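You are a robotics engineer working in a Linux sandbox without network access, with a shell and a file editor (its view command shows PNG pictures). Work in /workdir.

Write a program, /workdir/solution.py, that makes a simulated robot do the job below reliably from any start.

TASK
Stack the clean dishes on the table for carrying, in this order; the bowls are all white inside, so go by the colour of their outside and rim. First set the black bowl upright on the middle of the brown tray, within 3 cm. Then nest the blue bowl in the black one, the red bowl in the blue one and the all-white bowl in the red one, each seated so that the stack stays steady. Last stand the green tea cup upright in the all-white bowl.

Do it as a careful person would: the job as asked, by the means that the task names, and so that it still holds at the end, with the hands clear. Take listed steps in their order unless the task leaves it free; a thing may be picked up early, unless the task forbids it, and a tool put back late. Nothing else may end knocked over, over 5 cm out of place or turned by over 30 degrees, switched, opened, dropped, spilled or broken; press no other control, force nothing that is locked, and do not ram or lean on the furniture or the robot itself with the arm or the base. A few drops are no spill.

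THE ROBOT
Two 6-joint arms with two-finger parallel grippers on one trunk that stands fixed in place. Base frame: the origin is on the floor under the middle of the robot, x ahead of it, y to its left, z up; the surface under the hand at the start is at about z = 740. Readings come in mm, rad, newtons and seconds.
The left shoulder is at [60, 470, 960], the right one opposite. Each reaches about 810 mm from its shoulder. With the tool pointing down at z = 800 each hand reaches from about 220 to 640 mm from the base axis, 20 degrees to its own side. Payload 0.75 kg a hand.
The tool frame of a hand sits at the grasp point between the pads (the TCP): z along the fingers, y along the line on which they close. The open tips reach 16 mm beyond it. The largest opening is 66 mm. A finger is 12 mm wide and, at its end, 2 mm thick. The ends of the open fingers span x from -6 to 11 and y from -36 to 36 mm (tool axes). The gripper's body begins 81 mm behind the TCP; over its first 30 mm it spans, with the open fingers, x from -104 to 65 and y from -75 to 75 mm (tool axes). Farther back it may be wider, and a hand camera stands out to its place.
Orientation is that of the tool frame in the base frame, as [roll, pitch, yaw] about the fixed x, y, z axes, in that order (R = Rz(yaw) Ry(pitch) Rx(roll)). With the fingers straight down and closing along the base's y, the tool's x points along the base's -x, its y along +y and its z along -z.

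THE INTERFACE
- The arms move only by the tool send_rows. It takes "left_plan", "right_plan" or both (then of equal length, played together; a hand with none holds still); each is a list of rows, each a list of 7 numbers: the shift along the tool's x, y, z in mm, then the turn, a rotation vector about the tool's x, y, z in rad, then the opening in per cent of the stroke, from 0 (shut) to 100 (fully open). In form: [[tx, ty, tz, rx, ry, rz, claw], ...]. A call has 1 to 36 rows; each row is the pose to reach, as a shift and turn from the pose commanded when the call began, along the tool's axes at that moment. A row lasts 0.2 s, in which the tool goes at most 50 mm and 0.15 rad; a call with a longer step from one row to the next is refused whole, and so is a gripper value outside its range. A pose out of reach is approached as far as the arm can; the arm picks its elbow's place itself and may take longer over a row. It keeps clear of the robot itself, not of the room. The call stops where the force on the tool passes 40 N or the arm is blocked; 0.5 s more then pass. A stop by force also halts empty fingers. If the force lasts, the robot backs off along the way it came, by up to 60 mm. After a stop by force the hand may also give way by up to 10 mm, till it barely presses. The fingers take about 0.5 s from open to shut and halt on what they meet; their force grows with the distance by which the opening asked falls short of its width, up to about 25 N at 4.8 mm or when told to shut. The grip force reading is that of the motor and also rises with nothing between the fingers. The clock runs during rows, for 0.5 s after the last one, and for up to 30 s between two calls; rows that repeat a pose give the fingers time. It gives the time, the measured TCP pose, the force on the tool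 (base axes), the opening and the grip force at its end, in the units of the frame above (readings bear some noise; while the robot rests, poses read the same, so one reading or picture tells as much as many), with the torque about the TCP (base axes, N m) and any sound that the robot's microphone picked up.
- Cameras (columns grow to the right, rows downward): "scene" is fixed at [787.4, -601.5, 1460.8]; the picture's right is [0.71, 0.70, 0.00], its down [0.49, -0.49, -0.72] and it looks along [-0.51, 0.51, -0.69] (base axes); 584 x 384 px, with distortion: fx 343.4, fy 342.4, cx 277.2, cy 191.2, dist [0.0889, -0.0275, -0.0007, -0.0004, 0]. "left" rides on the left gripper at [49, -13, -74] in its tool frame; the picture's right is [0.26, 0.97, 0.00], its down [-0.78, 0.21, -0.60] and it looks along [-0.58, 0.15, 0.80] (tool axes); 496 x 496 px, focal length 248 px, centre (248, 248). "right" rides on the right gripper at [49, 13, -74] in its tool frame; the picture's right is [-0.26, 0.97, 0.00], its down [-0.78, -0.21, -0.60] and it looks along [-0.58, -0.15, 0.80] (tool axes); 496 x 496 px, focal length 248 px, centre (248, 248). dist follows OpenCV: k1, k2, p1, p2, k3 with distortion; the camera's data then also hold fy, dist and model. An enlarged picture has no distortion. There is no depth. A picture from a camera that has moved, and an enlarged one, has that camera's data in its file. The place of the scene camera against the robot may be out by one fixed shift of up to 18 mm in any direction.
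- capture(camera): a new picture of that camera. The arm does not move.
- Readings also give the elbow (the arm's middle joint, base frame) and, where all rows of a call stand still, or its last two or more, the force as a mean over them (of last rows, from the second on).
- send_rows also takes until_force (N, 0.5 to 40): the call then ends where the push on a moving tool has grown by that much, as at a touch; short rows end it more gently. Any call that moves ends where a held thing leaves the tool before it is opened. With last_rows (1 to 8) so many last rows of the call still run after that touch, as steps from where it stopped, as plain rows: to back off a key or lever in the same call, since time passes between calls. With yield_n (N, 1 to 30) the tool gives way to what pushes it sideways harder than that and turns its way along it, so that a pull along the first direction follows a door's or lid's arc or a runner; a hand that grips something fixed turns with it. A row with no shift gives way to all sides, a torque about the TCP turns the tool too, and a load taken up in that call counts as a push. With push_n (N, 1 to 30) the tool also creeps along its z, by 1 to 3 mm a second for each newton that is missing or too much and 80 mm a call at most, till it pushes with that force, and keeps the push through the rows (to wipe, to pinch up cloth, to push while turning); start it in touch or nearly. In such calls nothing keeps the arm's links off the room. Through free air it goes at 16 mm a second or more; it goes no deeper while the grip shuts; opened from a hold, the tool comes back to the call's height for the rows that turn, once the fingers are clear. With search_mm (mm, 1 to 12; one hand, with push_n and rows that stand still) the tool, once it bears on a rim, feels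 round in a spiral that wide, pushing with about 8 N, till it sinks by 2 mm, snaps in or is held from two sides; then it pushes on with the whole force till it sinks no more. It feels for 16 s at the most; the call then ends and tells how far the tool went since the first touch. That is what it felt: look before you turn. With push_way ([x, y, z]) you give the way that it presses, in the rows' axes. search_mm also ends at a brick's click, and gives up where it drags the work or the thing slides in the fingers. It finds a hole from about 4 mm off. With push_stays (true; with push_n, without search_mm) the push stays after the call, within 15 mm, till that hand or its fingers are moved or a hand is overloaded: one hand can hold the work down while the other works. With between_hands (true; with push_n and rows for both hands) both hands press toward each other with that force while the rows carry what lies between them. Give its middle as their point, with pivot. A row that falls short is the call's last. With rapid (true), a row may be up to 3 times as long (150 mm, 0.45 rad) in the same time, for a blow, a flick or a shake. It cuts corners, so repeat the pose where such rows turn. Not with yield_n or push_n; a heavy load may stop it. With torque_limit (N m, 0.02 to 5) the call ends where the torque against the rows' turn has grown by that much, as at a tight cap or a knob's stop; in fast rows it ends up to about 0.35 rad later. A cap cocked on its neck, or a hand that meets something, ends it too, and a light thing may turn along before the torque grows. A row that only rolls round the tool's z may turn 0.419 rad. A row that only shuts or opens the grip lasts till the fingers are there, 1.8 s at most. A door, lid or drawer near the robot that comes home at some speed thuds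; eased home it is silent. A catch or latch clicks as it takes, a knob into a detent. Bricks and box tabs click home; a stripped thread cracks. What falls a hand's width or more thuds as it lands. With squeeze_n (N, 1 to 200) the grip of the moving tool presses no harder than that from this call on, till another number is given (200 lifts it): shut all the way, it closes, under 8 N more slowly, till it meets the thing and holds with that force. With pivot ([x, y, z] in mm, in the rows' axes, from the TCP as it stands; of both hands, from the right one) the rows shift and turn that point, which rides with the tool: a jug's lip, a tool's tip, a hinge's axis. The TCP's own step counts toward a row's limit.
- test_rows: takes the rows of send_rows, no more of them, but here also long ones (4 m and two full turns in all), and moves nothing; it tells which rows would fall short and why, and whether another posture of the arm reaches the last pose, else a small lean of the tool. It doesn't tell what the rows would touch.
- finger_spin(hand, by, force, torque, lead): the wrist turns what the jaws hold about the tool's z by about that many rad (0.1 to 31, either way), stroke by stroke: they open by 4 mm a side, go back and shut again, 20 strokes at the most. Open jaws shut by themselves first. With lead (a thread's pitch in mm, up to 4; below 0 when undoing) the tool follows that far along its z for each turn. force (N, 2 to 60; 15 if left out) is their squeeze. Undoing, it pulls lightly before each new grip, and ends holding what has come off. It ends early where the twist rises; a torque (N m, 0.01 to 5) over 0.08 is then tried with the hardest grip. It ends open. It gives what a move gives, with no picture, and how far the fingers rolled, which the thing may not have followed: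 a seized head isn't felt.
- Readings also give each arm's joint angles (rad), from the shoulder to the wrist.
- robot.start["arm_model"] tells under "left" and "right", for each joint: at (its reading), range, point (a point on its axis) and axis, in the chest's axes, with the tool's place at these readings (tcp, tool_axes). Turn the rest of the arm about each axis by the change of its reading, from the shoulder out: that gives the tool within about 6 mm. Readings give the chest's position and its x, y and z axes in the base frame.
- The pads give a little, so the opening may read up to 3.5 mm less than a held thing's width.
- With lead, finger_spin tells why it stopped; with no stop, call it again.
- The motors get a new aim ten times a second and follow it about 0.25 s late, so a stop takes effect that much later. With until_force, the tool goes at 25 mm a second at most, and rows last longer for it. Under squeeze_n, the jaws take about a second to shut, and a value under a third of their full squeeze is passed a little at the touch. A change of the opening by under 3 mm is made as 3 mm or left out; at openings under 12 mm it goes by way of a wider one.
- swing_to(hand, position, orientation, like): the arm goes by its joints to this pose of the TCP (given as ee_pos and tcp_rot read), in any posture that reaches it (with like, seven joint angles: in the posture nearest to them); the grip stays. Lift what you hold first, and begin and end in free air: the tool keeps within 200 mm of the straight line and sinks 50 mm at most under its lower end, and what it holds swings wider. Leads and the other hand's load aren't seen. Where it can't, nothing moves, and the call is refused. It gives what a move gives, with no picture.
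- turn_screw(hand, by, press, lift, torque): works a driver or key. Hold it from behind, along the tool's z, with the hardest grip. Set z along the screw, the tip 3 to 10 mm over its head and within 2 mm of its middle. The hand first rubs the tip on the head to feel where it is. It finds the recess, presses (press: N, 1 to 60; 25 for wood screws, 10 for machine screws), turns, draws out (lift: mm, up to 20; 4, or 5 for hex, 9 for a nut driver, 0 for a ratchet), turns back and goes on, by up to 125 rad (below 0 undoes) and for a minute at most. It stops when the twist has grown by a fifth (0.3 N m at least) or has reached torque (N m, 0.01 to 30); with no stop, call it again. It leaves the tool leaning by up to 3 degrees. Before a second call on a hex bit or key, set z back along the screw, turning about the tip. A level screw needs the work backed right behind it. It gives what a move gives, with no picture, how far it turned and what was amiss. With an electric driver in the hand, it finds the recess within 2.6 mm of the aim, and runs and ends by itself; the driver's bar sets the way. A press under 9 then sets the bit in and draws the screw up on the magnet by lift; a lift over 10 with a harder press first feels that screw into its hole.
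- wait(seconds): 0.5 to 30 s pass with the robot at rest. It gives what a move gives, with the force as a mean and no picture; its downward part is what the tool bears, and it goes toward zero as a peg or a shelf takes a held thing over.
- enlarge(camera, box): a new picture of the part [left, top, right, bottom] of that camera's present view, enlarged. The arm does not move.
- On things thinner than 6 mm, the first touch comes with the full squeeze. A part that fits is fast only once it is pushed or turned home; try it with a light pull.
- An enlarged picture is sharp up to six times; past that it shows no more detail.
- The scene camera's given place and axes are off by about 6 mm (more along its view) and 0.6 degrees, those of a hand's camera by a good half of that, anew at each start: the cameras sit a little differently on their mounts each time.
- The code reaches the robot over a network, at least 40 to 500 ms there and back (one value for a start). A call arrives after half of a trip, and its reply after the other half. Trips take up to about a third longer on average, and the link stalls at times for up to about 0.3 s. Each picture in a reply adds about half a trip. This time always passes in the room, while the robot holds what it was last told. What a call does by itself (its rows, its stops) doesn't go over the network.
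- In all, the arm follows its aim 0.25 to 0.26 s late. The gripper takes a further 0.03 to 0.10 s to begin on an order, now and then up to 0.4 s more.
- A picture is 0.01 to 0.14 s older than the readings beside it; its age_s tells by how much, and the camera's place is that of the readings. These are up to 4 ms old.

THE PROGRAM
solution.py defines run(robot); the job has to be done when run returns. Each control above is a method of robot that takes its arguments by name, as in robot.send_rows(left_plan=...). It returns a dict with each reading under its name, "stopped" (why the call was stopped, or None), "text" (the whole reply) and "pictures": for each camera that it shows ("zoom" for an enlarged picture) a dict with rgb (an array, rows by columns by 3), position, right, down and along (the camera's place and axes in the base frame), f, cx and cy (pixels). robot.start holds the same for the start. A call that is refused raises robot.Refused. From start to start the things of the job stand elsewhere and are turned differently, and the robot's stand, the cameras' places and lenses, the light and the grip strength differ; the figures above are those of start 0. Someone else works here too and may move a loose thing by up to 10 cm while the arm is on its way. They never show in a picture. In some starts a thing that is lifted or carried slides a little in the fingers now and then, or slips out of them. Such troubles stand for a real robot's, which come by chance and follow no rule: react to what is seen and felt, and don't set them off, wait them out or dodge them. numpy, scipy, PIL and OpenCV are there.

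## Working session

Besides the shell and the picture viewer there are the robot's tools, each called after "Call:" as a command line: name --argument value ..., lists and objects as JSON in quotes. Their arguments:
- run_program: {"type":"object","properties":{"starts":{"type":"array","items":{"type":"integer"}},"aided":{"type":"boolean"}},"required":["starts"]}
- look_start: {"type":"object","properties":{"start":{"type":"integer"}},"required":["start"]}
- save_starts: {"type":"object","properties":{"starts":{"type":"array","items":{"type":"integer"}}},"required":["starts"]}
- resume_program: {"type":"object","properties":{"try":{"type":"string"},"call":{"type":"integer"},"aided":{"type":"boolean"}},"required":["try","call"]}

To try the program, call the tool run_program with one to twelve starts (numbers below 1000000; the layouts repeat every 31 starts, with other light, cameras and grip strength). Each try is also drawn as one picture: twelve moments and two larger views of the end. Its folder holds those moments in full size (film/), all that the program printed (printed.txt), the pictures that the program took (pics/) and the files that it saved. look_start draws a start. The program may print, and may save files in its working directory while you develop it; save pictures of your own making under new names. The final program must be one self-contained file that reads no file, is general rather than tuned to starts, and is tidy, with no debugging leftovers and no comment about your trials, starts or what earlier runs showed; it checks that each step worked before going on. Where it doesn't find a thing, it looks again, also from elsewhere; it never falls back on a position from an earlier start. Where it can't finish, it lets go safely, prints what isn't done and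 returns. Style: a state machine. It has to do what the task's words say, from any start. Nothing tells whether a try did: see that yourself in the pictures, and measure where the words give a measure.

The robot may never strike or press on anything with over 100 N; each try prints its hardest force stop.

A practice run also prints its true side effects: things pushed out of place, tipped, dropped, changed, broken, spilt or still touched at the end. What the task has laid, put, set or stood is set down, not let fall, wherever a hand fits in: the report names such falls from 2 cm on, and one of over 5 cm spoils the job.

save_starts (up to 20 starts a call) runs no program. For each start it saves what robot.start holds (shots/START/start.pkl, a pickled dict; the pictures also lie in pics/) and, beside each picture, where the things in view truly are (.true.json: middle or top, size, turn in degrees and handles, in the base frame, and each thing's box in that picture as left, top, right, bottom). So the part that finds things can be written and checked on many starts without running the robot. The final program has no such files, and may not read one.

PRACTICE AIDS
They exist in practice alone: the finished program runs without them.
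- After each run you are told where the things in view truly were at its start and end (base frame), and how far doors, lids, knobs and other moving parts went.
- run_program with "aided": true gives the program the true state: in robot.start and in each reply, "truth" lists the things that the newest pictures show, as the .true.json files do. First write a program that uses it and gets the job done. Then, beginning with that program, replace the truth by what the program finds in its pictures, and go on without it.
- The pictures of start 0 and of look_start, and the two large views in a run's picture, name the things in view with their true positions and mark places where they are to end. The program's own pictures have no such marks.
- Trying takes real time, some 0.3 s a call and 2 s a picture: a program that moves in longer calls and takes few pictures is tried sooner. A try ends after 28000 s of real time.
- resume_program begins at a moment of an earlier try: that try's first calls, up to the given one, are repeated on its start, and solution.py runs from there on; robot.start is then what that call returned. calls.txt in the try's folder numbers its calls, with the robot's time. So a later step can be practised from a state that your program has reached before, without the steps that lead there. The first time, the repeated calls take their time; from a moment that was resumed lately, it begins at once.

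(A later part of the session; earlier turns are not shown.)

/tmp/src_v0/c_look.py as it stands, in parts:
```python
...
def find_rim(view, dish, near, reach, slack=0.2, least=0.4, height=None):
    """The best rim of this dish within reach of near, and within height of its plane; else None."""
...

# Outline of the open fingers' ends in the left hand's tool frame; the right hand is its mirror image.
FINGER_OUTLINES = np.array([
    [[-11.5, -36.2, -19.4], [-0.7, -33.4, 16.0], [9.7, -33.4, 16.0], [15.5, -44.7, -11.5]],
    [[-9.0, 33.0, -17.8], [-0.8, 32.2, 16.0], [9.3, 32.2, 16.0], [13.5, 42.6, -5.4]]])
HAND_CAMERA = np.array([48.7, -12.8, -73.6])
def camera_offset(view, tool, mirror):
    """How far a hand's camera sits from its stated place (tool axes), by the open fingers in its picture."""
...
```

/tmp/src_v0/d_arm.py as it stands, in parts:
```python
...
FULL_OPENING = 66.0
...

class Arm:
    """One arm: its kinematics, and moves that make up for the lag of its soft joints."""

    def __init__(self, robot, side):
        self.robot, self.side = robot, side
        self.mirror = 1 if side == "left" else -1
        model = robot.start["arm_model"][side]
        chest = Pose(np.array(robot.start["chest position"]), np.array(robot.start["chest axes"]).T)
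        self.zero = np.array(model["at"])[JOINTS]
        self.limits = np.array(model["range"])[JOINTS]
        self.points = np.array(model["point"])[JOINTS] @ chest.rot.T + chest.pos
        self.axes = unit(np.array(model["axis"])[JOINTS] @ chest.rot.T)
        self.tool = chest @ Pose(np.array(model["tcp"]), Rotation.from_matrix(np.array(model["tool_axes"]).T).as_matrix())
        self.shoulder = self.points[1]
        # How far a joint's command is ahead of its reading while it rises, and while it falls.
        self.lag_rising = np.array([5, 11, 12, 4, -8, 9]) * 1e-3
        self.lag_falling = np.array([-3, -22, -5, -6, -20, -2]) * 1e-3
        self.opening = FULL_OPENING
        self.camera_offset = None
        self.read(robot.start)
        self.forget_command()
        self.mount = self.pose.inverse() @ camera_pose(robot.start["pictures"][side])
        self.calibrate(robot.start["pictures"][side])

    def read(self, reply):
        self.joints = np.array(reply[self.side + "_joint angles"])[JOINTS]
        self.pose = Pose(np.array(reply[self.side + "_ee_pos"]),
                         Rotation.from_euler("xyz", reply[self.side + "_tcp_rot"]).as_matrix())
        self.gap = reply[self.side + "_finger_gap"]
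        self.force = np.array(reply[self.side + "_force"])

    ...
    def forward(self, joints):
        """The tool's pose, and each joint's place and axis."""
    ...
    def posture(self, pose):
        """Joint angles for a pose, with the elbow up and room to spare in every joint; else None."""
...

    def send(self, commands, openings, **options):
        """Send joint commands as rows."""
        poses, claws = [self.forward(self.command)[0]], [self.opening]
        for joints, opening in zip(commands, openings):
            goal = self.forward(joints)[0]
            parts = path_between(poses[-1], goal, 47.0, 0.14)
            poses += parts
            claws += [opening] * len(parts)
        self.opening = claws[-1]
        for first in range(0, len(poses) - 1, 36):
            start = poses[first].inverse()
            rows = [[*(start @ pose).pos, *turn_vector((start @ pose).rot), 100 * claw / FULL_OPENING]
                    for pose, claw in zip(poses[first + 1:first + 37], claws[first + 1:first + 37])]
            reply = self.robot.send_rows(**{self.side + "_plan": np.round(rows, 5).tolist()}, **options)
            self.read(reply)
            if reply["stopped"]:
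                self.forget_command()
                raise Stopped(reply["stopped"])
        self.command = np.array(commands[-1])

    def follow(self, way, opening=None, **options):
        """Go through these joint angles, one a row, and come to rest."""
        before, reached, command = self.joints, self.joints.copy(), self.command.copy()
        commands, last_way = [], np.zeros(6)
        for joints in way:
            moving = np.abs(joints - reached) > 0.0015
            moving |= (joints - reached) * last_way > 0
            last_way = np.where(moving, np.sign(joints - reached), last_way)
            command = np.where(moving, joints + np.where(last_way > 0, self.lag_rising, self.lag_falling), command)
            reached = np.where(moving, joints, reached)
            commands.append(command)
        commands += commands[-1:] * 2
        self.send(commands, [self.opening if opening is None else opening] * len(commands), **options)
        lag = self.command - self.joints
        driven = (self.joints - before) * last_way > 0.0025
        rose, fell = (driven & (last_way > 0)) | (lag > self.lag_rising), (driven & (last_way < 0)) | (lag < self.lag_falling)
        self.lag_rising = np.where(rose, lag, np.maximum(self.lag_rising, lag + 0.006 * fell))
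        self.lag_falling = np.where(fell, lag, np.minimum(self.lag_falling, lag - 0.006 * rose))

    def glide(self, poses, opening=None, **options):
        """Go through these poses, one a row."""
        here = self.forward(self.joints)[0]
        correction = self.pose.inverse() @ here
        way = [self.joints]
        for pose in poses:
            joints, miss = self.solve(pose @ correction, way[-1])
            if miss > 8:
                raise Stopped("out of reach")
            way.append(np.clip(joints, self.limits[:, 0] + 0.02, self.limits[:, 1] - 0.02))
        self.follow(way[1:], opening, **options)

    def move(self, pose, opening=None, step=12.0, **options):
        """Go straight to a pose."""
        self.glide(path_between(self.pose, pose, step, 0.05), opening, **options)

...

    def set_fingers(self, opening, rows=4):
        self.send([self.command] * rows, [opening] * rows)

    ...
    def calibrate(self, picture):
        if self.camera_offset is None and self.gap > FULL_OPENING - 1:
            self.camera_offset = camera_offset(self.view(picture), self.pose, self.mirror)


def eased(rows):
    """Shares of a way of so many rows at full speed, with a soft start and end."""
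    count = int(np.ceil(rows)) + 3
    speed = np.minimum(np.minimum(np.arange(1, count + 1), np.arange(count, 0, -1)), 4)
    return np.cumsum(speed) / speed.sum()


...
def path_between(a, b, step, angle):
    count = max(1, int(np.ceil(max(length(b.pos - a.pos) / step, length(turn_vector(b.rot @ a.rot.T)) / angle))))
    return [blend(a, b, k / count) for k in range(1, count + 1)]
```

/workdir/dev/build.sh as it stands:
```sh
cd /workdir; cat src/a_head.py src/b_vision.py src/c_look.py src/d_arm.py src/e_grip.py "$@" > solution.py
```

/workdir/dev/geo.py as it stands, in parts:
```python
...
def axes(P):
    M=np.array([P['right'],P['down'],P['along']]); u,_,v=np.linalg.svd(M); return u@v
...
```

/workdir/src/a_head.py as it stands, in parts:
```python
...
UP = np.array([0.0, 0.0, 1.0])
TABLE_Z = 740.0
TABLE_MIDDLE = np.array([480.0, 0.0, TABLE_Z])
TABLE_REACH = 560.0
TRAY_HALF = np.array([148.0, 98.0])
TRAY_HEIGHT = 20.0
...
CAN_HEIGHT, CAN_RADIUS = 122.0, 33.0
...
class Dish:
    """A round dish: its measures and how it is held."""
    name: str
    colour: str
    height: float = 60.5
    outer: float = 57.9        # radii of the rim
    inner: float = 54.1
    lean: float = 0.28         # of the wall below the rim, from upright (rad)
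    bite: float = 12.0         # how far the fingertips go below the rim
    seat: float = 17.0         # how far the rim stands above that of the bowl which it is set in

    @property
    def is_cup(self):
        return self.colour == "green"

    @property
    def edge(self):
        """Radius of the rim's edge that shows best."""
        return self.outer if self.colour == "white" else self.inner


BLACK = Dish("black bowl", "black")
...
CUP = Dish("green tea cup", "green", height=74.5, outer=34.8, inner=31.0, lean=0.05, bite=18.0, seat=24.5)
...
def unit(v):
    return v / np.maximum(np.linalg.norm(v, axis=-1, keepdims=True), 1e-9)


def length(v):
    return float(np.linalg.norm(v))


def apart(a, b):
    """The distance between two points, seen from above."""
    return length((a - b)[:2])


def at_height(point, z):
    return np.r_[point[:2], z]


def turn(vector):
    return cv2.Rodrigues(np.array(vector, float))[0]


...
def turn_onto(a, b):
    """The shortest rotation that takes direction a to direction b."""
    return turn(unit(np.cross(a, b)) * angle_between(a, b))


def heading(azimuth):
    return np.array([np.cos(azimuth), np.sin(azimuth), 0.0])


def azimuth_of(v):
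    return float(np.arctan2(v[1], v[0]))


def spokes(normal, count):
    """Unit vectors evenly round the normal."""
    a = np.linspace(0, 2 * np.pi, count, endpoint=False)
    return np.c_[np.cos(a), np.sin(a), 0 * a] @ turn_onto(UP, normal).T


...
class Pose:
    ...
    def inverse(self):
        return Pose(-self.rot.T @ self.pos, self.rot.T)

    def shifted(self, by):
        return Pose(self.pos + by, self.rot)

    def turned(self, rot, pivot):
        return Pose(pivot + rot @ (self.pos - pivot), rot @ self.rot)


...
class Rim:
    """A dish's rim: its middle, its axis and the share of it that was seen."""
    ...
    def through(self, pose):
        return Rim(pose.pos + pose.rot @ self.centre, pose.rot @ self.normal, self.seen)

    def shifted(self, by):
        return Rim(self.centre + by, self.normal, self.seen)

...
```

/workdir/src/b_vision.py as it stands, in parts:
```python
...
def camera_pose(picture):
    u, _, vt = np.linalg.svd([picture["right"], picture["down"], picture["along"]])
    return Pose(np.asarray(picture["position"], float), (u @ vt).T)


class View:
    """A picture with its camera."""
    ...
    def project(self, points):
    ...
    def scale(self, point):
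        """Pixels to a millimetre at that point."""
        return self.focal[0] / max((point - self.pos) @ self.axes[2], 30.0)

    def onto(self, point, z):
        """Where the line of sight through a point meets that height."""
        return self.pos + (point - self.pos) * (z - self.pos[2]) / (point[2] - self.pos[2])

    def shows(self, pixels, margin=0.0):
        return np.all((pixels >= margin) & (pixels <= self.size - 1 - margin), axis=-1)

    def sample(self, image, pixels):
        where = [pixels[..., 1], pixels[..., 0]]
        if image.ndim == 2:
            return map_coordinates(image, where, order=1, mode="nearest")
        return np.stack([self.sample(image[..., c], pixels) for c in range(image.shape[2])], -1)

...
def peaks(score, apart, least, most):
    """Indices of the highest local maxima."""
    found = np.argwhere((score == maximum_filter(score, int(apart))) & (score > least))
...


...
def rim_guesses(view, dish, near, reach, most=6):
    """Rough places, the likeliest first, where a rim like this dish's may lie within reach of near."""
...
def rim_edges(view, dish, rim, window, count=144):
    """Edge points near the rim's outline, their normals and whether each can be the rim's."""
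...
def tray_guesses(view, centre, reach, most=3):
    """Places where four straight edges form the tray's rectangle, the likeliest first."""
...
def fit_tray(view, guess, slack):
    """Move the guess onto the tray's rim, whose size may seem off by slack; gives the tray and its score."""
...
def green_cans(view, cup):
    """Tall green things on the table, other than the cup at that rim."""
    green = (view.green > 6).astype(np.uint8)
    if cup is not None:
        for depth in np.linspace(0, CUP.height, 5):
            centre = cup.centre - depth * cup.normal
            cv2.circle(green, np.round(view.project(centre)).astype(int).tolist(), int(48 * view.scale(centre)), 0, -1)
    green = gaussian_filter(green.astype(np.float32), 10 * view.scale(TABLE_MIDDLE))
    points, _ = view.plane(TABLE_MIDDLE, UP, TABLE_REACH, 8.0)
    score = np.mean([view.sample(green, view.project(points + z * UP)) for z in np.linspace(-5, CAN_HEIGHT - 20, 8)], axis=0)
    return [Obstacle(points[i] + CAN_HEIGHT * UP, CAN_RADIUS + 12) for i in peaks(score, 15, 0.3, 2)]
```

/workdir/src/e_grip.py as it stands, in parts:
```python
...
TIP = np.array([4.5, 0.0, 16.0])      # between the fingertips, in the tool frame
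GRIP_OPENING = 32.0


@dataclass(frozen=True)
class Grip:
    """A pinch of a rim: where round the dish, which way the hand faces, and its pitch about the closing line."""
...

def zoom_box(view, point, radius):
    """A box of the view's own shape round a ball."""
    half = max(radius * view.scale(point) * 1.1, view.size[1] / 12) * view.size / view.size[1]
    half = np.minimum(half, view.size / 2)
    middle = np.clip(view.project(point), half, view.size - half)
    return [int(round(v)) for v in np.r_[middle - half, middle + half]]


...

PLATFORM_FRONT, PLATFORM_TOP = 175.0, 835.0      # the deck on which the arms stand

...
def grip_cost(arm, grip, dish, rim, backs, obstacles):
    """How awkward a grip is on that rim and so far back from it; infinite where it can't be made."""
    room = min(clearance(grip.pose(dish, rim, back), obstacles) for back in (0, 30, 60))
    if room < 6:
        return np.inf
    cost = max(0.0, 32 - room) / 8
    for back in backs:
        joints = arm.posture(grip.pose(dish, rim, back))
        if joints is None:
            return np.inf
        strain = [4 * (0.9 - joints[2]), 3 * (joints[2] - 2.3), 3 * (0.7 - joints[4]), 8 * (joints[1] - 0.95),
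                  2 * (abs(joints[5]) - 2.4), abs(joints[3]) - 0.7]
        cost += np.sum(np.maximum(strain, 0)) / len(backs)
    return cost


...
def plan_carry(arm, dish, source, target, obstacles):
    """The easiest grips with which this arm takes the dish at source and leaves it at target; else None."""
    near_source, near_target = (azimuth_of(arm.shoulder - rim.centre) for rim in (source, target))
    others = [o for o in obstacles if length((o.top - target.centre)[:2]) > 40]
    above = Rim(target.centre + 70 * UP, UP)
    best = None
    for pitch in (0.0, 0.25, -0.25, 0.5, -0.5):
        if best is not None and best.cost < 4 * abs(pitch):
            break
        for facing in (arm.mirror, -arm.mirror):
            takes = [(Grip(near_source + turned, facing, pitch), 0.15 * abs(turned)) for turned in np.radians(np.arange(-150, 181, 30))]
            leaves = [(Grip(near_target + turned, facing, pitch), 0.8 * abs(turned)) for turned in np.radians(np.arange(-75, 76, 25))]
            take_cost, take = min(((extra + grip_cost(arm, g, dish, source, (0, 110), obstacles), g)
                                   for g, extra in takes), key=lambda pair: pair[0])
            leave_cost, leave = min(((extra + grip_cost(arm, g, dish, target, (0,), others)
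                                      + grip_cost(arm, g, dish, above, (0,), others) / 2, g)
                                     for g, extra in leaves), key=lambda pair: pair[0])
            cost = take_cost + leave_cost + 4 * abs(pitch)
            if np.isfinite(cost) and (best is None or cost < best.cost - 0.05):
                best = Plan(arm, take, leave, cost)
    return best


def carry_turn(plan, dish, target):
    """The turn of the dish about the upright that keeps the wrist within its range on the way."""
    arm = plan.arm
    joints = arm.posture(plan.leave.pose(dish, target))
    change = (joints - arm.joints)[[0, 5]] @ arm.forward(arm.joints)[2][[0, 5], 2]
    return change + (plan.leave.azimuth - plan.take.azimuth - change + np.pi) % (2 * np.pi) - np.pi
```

View /workdir/dev/m.png

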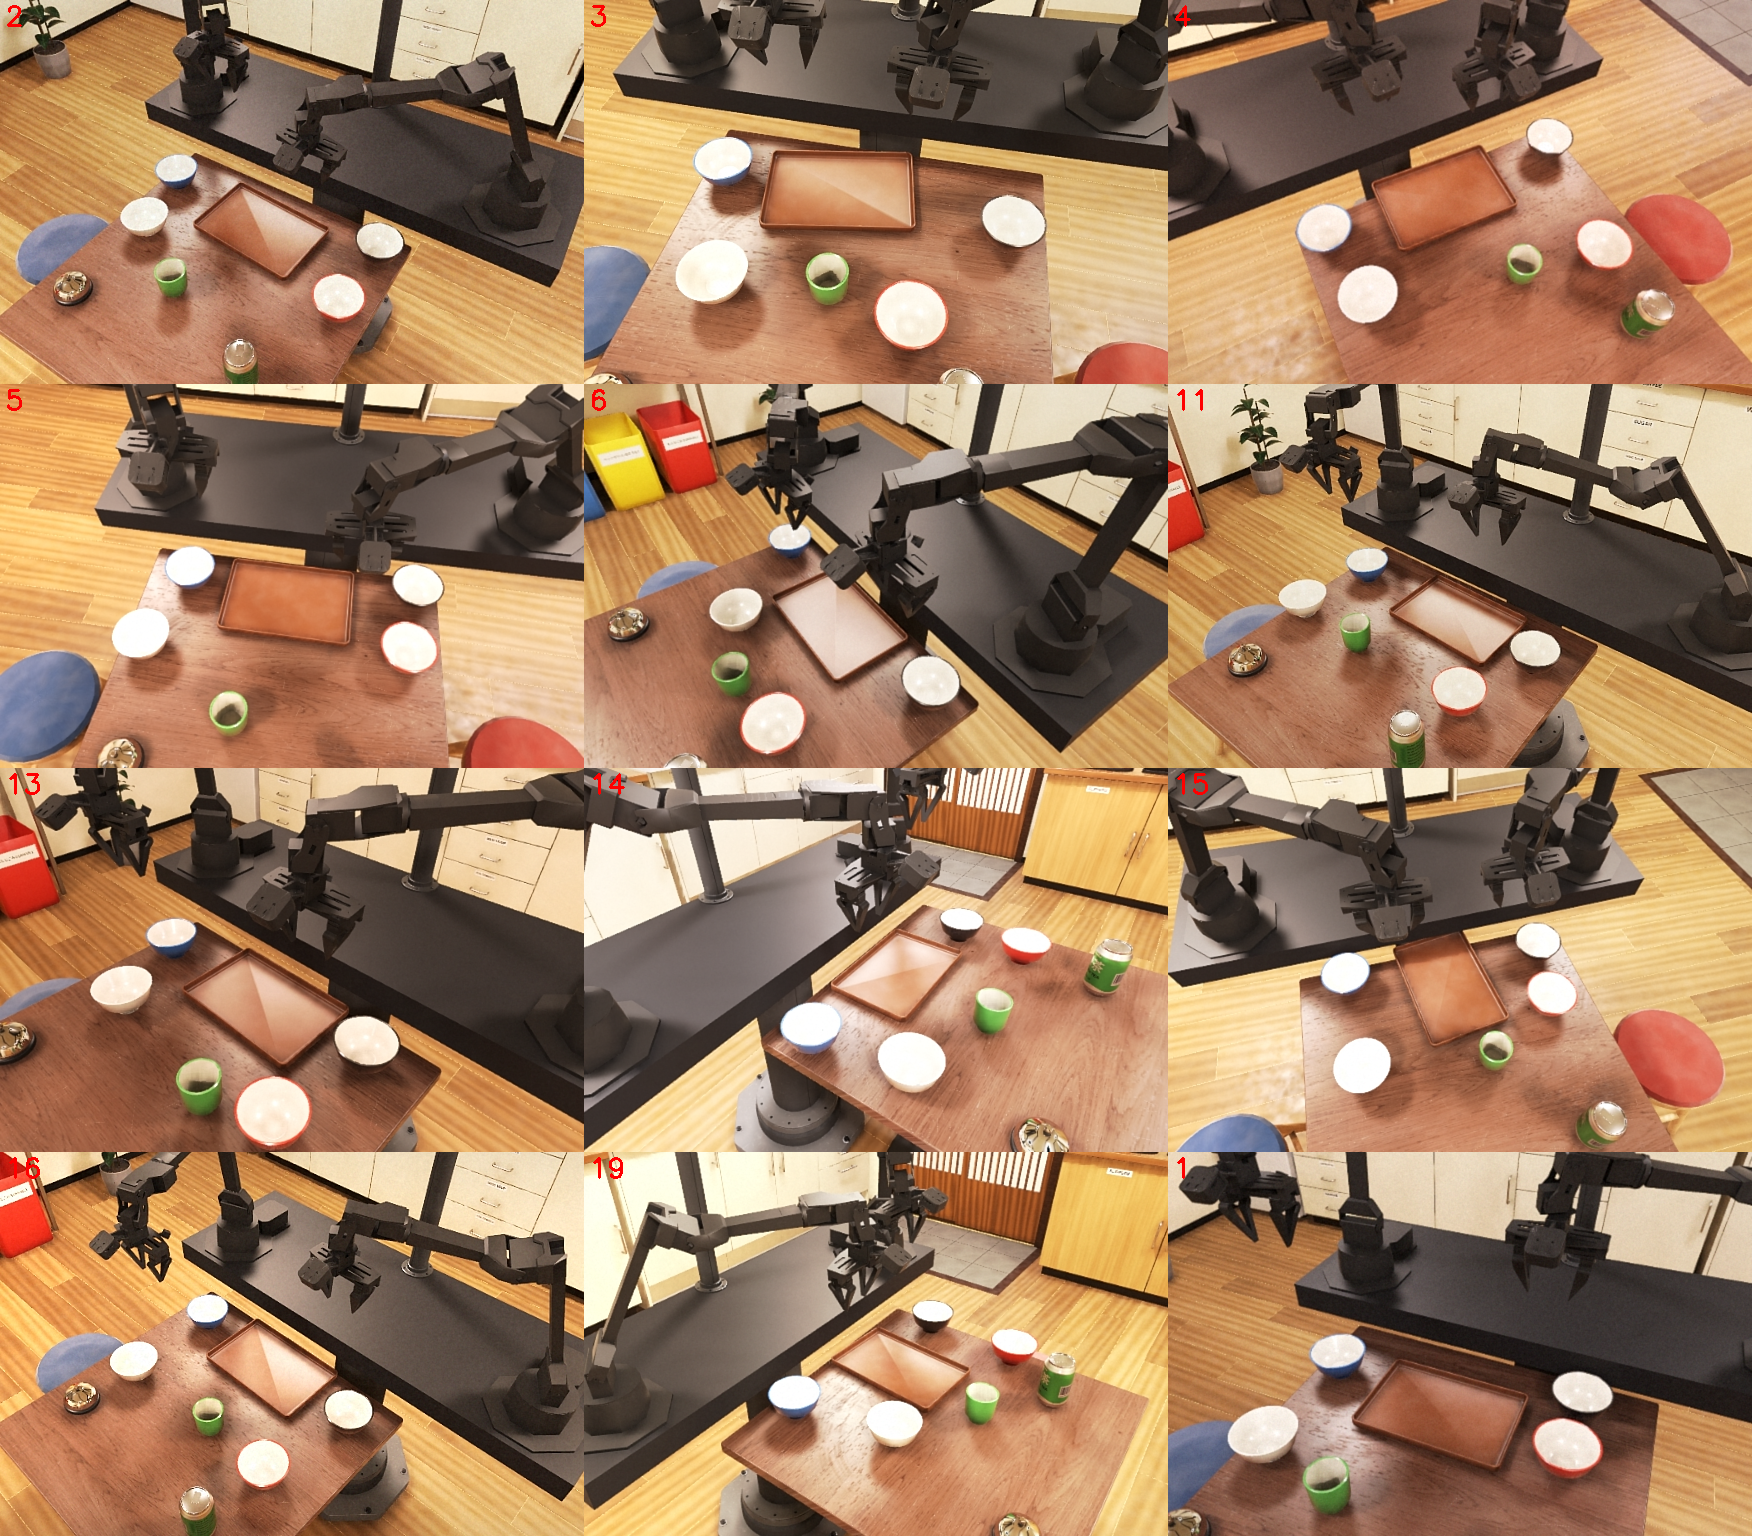

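```bash
cd /workdir && python - <<'E'
s=open('src/b_vision.py').read()
s=s.replace('''    score = np.mean([view.sample(green, view.project(points + z * UP)) for z in np.linspace(-5, CAN_HEIGHT - 20, 8)], axis=0)
''','''    pixels = view.project(points + np.linspace(-5, CAN_HEIGHT - 20, 8)[:, None, None, None] * UP)
    score = np.mean(view.sample(green, pixels) * view.shows(pixels), axis=0)
''').replace('peaks(score, 15, 0.3, 2)','peaks(score, 15, 0.25, 1)')
open('src/b_vision.py','w').write(s)

s=open('src/c_look.py').read()
s=s.replace('''

# Outline of the open''','''

def still_there(view, dish, rim):
    """Whether part of this rim still shows at its place."""
    edges, _, good = rim_edges(view, dish, rim, 5 * view.scale(rim.centre))
    outline = view.project(rim.centre + dish.edge * spokes(rim.normal, len(edges)))
    return np.mean(good & (np.linalg.norm(edges - outline, axis=1) < 2.5 * view.scale(rim.centre))) > 0.2


# Outline of the open''')
s=s.rstrip('\n')+'''


class Eye:
    """A camera, and the searches that are made with it."""

    def __init__(self, robot, name):
        self.robot, self.name = robot, name
        self.whole = None

    def view(self, picture):
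        raise NotImplementedError

    def look(self):
        self.whole = self.view(self.robot.capture(camera=self.name)["pictures"][self.name])
        return self.whole

    def zoom(self, point, radius):
        """An enlarged view of a ball; the camera must not have moved since the last look."""
        size = self.whole.size
        half = np.clip(1.1 * radius * self.whole.scale(point), size[1] / 12, size[1] / 2) * size / size[1]
        middle = np.clip(self.whole.project(point), half, size - half)
        box = np.round(np.r_[middle - half, middle + half]).astype(int).tolist()
        return self.view(self.robot.enlarge(camera=self.name, box=box)["pictures"]["zoom"])

    def find_dishes(self, dishes):
        """The rims of those of the dishes that the last look shows on the table."""
        found = {}
        for model in (BLACK, CUP):
            level = at_height(TABLE_MIDDLE, TABLE_Z + model.height)
            for guess in rim_guesses(self.whole, model, Rim(level, UP), TABLE_REACH, 7):
                wanted = [dish for dish in dishes if dish.is_cup == model.is_cup and dish not in found]
                if not wanted:
                    break
                near = Rim(self.whole.onto(guess.centre, level[2]), UP)
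                view = self.zoom(near.centre, 110)
                for dish in wanted:
                    rim = find_rim(view, dish, near, 65, least=0.55, height=45)
                    if rim is not None:
                        found[dish] = rim
                        break
        return found

    def find_tray(self, near=TABLE_MIDDLE, reach=400.0):
        """The tray, if the last look shows it within reach of that point."""
        best, best_score = None, 0.7
        for guess in tray_guesses(self.whole, at_height(near, TABLE_Z + TRAY_HEIGHT), reach):
            tray, score = fit_tray(self.zoom(guess.centre, 190), guess, 6)
            if score > best_score:
                best, best_score = tray, score
            if best_score > 0.8:
                break
        return best


class SceneCamera(Eye):
    def __init__(self, robot):
        super().__init__(robot, "scene")
        self.shift = np.zeros(3)

    def view(self, picture):
        return View(picture, self.shift)

    def level(self, rims):
        """Correct the camera's height by dishes that stand on the table; gives their rims anew."""
        errors = [TABLE_Z + dish.height - rim.centre[2] for dish, rim in rims.items()]
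        change = UP * np.median(errors) if len(errors) >= 3 else 0 * UP
        self.shift = self.shift + change
        self.whole.pos = self.whole.pos + change
        return {dish: rim.shifted(change) for dish, rim in rims.items()}


'''
open('src/c_look.py','w').write(s)

s=open('src/d_arm.py').read()
s=s.replace('''class Arm:
    """One arm: its kinematics, and moves that make up for the lag of its soft joints."""

    def __init__(self, robot, side):
        self.robot, self.side = robot, side
        self.mirror = 1 if side == "left" else -1
        model = robot.start["arm_model"][side]''','''class Arm(Eye):
    """One arm with its camera: its kinematics, and moves that make up for the lag of its soft joints."""

    def __init__(self, robot, name, both):
        super().__init__(robot, name)
        self.both = both
        self.mirror = 1 if name == "left" else -1
        model = robot.start["arm_model"][name]''')
s=s.replace('''        self.forget_command()
        self.mount = self.pose.inverse() @ camera_pose(robot.start["pictures"][side])
        self.calibrate(robot.start["pictures"][side])
''','''        self.command = self.slack_command()
        picture = robot.start["pictures"][name]
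        self.camera_axes = self.pose.rot.T @ camera_pose(picture).rot
        self.camera_offset = camera_offset(self.view(picture), self.pose, self.mirror)
''')
s=s.replace('self.side','self.name')
s=s.replace('''        self.force = np.array(reply[self.name + "_force"])

    def forget_command(self):
        self.command = self.joints + (self.lag_rising + self.lag_falling) / 2
''','''
    @property
    def holds(self):
        return self.opening == 0 and self.gap > 2.0

    def slack_command(self):
        """The command under which the arm stays where it is and presses on nothing."""
        return self.joints + (self.lag_rising + self.lag_falling) / 2
''')
s=s.replace('''            self.read(reply)
            if reply["stopped"]:
                self.forget_command()
''','''            for arm in self.both:
                arm.read(reply)
            if reply["stopped"]:
                self.command = self.slack_command()
''')
s=s.replace('def send(self, commands, openings, **options):','def send(self, commands, opening):')
s=s.replace('''        poses, claws = [self.forward(self.command)[0]], [self.opening]
        for joints, opening in zip(commands, openings):
            goal = self.forward(joints)[0]
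            parts = path_between(poses[-1], goal, 47.0, 0.14)
            poses += parts
            claws += [opening] * len(parts)
        self.opening = claws[-1]
''','''        poses = [self.forward(self.command)[0]]
        for joints in commands:
            poses += path_between(poses[-1], self.forward(joints)[0], 47.0, 0.14)
        self.opening = opening
''')
s=s.replace('''100 * claw / FULL_OPENING]
                    for pose, claw in zip(poses[first + 1:first + 37], claws[first + 1:first + 37])]''','''100 * opening / FULL_OPENING]
                    for pose in poses[first + 1:first + 37]]''')
s=s.replace('.tolist()}, **options)','.tolist()})')
s=s.replace('''    def follow(self, way, opening=None, **options):
        """Go through these joint angles, one a row, and come to rest."""''','''    def follow(self, way, opening=None, free=True):
        """Go through these joint angles, one a row, and come to rest; a move in free air shows the lags anew."""''')
s=s.replace('''        commands += commands[-1:] * 2
        self.send(commands, [self.opening if opening is None else opening] * len(commands), **options)
''','''        self.send(commands + commands[-1:] * 2, self.opening if opening is None else opening)
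        if not free:
            return
''')
s=s.replace('def glide(self, poses, opening=None, **options):','def glide(self, poses, opening=None, free=True):').replace('self.follow(way[1:], opening, **options)','self.follow(way[1:], opening, free)')
s=s.replace('def move(self, pose, opening=None, step=12.0, **options):','def move(self, pose, opening=None, step=12.0, free=True):').replace('step, 0.05), opening, **options)','step, 0.05), opening, free)')
a=s.index('    def set_fingers'); b=s.index('def eased')
s=s[:a]+'''    def set_fingers(self, opening):
        self.send([self.command] * 5, opening)

    def relax(self):
        self.send([self.slack_command()] * 2, self.opening)

    def sink(self, most):
        """Go down in short steps, by most at the farthest; tells whether something stopped the hand."""
        start, heights = self.pose, []
        for depth in np.linspace(0, most, int(np.ceil(most / 4)) + 1)[1:]:
            self.move(start.shifted(-depth * UP), free=False)
            heights.append(self.pose.pos[2])
            if len(heights) > 2 and heights[-3] - heights[-1] < 3.2:
                return True
        return False

    def view(self, picture):
        """A picture of this hand's camera, from where the camera truly sits on the hand."""
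        place = HAND_CAMERA * [1, self.mirror, 1] + (0 if self.camera_offset is None else self.camera_offset)
        camera = self.pose @ Pose(place, self.camera_axes)
        right, down, along = camera.rot.T
        return View(dict(picture, position=camera.pos, right=right, down=down, along=along))

    def look(self):
        """A new picture; open fingers in it show where the camera sits, if that isn't known yet."""
        view = super().look()
        if self.camera_offset is None and self.gap > FULL_OPENING - 1:
            self.camera_offset = camera_offset(view, self.pose, self.mirror)
            if self.camera_offset is not None:
                view.pos = view.pos + self.pose.rot @ self.camera_offset
        return view


'''+s[b:]
open('src/d_arm.py','w').write(s)

s=open('src/e_grip.py').read()
a=s.index('def zoom_box'); b=s.index('PLATFORM_FRONT,')
s=s[:a]+'''def bite_of(rim):
    """How far the fingertips are below a rim that is given in the tool frame."""
    return float((rim.centre - TIP) @ rim.normal)


def park_posture(arm):
    """Over the robot's own deck, out of the cameras' way."""
    ahead = heading(azimuth_of(PARK * [1, arm.mirror, 1] - arm.shoulder))
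    return arm.posture(Pose(PARK * [1, arm.mirror, 1], np.c_[-ahead, np.cross(UP, ahead), -UP]))


def watch_postures(arm, point):
    """Postures, the best first, in which this hand's camera sees a point ahead of its open fingers."""
    postures = []
    for elevation, swerve in ((0.72, 0.0), (0.9, 0.0), (0.72, 0.45), (1.1, 0.0), (0.9, -0.35)):
        sight = -heading(azimuth_of(arm.shoulder - point) - arm.mirror * swerve) * np.cos(elevation) - UP * np.sin(elevation)
        across = unit(np.cross(UP, sight))
        rot = np.c_[np.cross(across, sight), across, sight] @ turn_onto(unit(np.array([-0.24, 0.11 * arm.mirror, 0.96])), UP)
        for distance in (360, 320, 285):
            joints = arm.posture(Pose(point - distance * sight - rot @ (HAND_CAMERA * [1, arm.mirror, 1]), rot))
            if joints is not None:
                postures.append(joints)
                break
    return postures


'''+s[b:]
s=s.replace('GRIP_OPENING = 32.0\n','''GRIP_OPENING = 32.0
STANDOFF = 130.0                      # how far back from a grip the hand first looks
CARRY_ROOM = 28.0                     # between a carried dish and what it passes
PARK = np.array([110.0, 210.0, 1010.0])
''')
s=s.replace('(0, 110), obstacles)','(0, STANDOFF), obstacles)')
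s=s.replace('''    cost = max(0.0, 32 - room) / 8
''','''    # Things that no camera has shown can only stand beyond the dish.
    cost = max(0.0, 32 - room) / 8 + max(0.0, np.cos(grip.azimuth)) * np.clip((rim.centre[0] - 380) / 100, 0, 2)
''')
s=s.replace('for pitch in (0.0, 0.25, -0.25, 0.5, -0.5):','for pitch in (0.0, 0.25, -0.25, 0.5, -0.5, 0.75, -0.75):')
s=s.replace('others = [o for o in obstacles if length((o.top - target.centre)[:2]) > 40]','''near_others, far_others = ([o for o in obstacles if apart(o.top, rim.centre) > 40] for rim in (source, target))''')
s=s.replace('(0, STANDOFF), obstacles)','(0, STANDOFF), near_others)').replace('(0,), others)','(0,), far_others)')
s=s[:s.index('def carry_turn')]+'''def best_plan(arms, dish, source, target, obstacles):
    plans = [plan_carry(arm, dish, source, target, obstacles) for arm in arms]
    return min((plan for plan in plans if plan is not None), key=lambda plan: plan.cost, default=None)


def carry_height(dish, point, obstacles):
    """The height of the rim at which a dish safely passes over this point."""
    tops = [o.top[2] - max(0.0, apart(o.top, point) - o.radius - dish.outer - CARRY_ROOM) for o in obstacles]
    return max(tops + [TABLE_Z + TRAY_HEIGHT]) + CARRY_ROOM + dish.height


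def carry_path(arm, dish, held, upright, joints, obstacles):
    """Poses that take a held dish, upright and no higher than need be, to where it is in that posture."""
    start, end = arm.forward(arm.joints)[0], arm.forward(joints)[0]
    swing = (joints[0] - arm.joints[0]) * arm.axes[0]
    rows = max(length(end.pos - start.pos) / 22, np.abs(joints - arm.joints).max() / 0.08)
    poses, height = [arm.pose], 0.0
    for share in np.r_[0, eased(rows)]:
        pose = arm.forward(arm.joints + share * (joints - arm.joints))[0] @ start.inverse() @ arm.pose
        rim = held.through(pose)
        height = max(height, carry_height(dish, rim.centre, obstacles))
        pose = pose.turned(turn_onto(rim.normal, turn(share * swing) @ upright), rim.centre)
        poses += path_between(poses[-1], pose.shifted((height - rim.centre[2]) * UP), 32 if share else 12, 0.1 if share else 0.05)
    return poses[1:]


def free_spots(dish, tray, obstacles):
    """Rims for this dish at places on the table before the tray where nothing stands."""
    spots = []
    for x in (0, 45, 90, 135):
        for y in range(-200, 201, 50):
            centre = at_height(tray.centre + [170 + x, y, 0], TABLE_Z + dish.height)
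            beside = np.abs((centre - tray.centre) @ turn(tray.yaw * UP))[:2] - TRAY_HALF
            room = min([length(np.maximum(beside, 0))] + [apart(o.top, centre) - o.radius for o in obstacles])
            if room > dish.outer + CARRY_ROOM and centre[0] < 590:
                spots.append(Rim(centre, UP))
    return spots


'''
open('src/e_grip.py','w').write(s)
E
python dev/t8.py; sed -n '/^def clearance/,/^def best_plan/p' src/e_grip.py
```

```text
0 [array([670., 150.])] [array([673.96, 150.15])]
1 [] []
2 [array([720., 150.])] [array([718.45, 163.83])]
3 [array([720., 200.])] []
4 [] [array([767.74, 226.14])]
5 [array([720., 100.])] []
6 [array([720., 300.])] []
7 [array([670., 200.])] [array([689.21, 218.3 ])]
8 [array([670., 350.])] [array([658.01, 367.84])]
9 [array([720., 100.])] [array([720.78,  92.8 ])]
10 [] []
11 [] [array([682.6 , 120.41])]
12 [array([720., 150.])] [array([721.53, 162.29])]
13 [array([720., 150.])] []
14 [] [array([728.99, 311.24])]
15 [] [array([723.07, 178.17])]
16 [] [array([722.08, 114.08])]
17 [array([720., 300.])] [array([728.02, 292.77])]
18 [array([720., 300.])] []
19 [] [array([721.16, 193.83])]
def clearance(pose, obstacles):
    """The least room between the hand at this pose and the obstacles or the robot's deck."""
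    balls = HAND_BALLS[:, :3] @ pose.rot.T + pose.pos
    sides = [(balls[:, 0] - PLATFORM_FRONT, balls[:, 2] - PLATFORM_TOP)]
    sides += [(np.linalg.norm((balls - o.top)[:, :2], axis=1) - o.radius, balls[:, 2] - o.top[2]) for o in obstacles]
    beside, above = np.moveaxis(np.array(sides), 1, 0)
    room = np.where((beside > 0) & (above > 0), np.hypot(beside, above), np.maximum(beside, above))
    return float(np.min(room - HAND_BALLS[:, 3]))


def grip_cost(arm, grip, dish, rim, backs, obstacles):
    """How awkward a grip is on that rim and so far back from it; infinite where it can't be made."""
    room = min(clearance(grip.pose(dish, rim, back), obstacles) for back in (0, 30, 60))
    if room < 6:
        return np.inf
    # Things that no camera has shown can only stand beyond the dish.
    cost = max(0.0, 32 - room) / 8 + max(0.0, np.cos(grip.azimuth)) * np.clip((rim.centre[0] - 380) / 100, 0, 2)
    for back in backs:
        joints = arm.posture(grip.pose(dish, rim, back))
        if joints is None:
            return np.inf
        strain = [4 * (0.9 - joints[2]), 3 * (joints[2] - 2.3), 3 * (0.7 - joints[4]), 8 * (joints[1] - 0.95),
                  2 * (abs(joints[5]) - 2.4), abs(joints[3]) - 0.7]
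        cost += np.sum(np.maximum(strain, 0)) / len(backs)
    return cost


@dataclass
class Plan:
    arm: Arm
    take: Grip
    leave: Grip
    cost: float


def plan_carry(arm, dish, source, target, obstacles):
    """The easiest grips with which this arm takes the dish at source and leaves it at target; else None."""
    near_source, near_target = (azimuth_of(arm.shoulder - rim.centre) for rim in (source, target))
    near_others, far_others = ([o for o in obstacles if apart(o.top, rim.centre) > 40] for rim in (source, target))
    above = Rim(target.centre + 70 * UP, UP)
    best = None
    for pitch in (0.0, 0.25, -0.25, 0.5, -0.5, 0.75, -0.75):
        if best is not None and best.cost < 4 * abs(pitch):
            break
        for facing in (arm.mirror, -arm.mirror):
            takes = [(Grip(near_source + turned, facing, pitch), 0.15 * abs(turned)) for turned in np.radians(np.arange(-150, 181, 30))]
            leaves = [(Grip(near_target + turned, facing, pitch), 0.8 * abs(turned)) for turned in np.radians(np.arange(-75, 76, 25))]
            take_cost, take = min(((extra + grip_cost(arm, g, dish, source, (0, STANDOFF), near_others), g)
                                   for g, extra in takes), key=lambda pair: pair[0])
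            leave_cost, leave = min(((extra + grip_cost(arm, g, dish, target, (0,), far_others)
                                      + grip_cost(arm, g, dish, above, (0,), far_others) / 2, g)
                                     for g, extra in leaves), key=lambda pair: pair[0])
            cost = take_cost + leave_cost + 4 * abs(pitch)
            if np.isfinite(cost) and (best is None or cost < best.cost - 0.05):
                best = Plan(arm, take, leave, cost)
    return best


def best_plan(arms, dish, source, target, obstacles):
```

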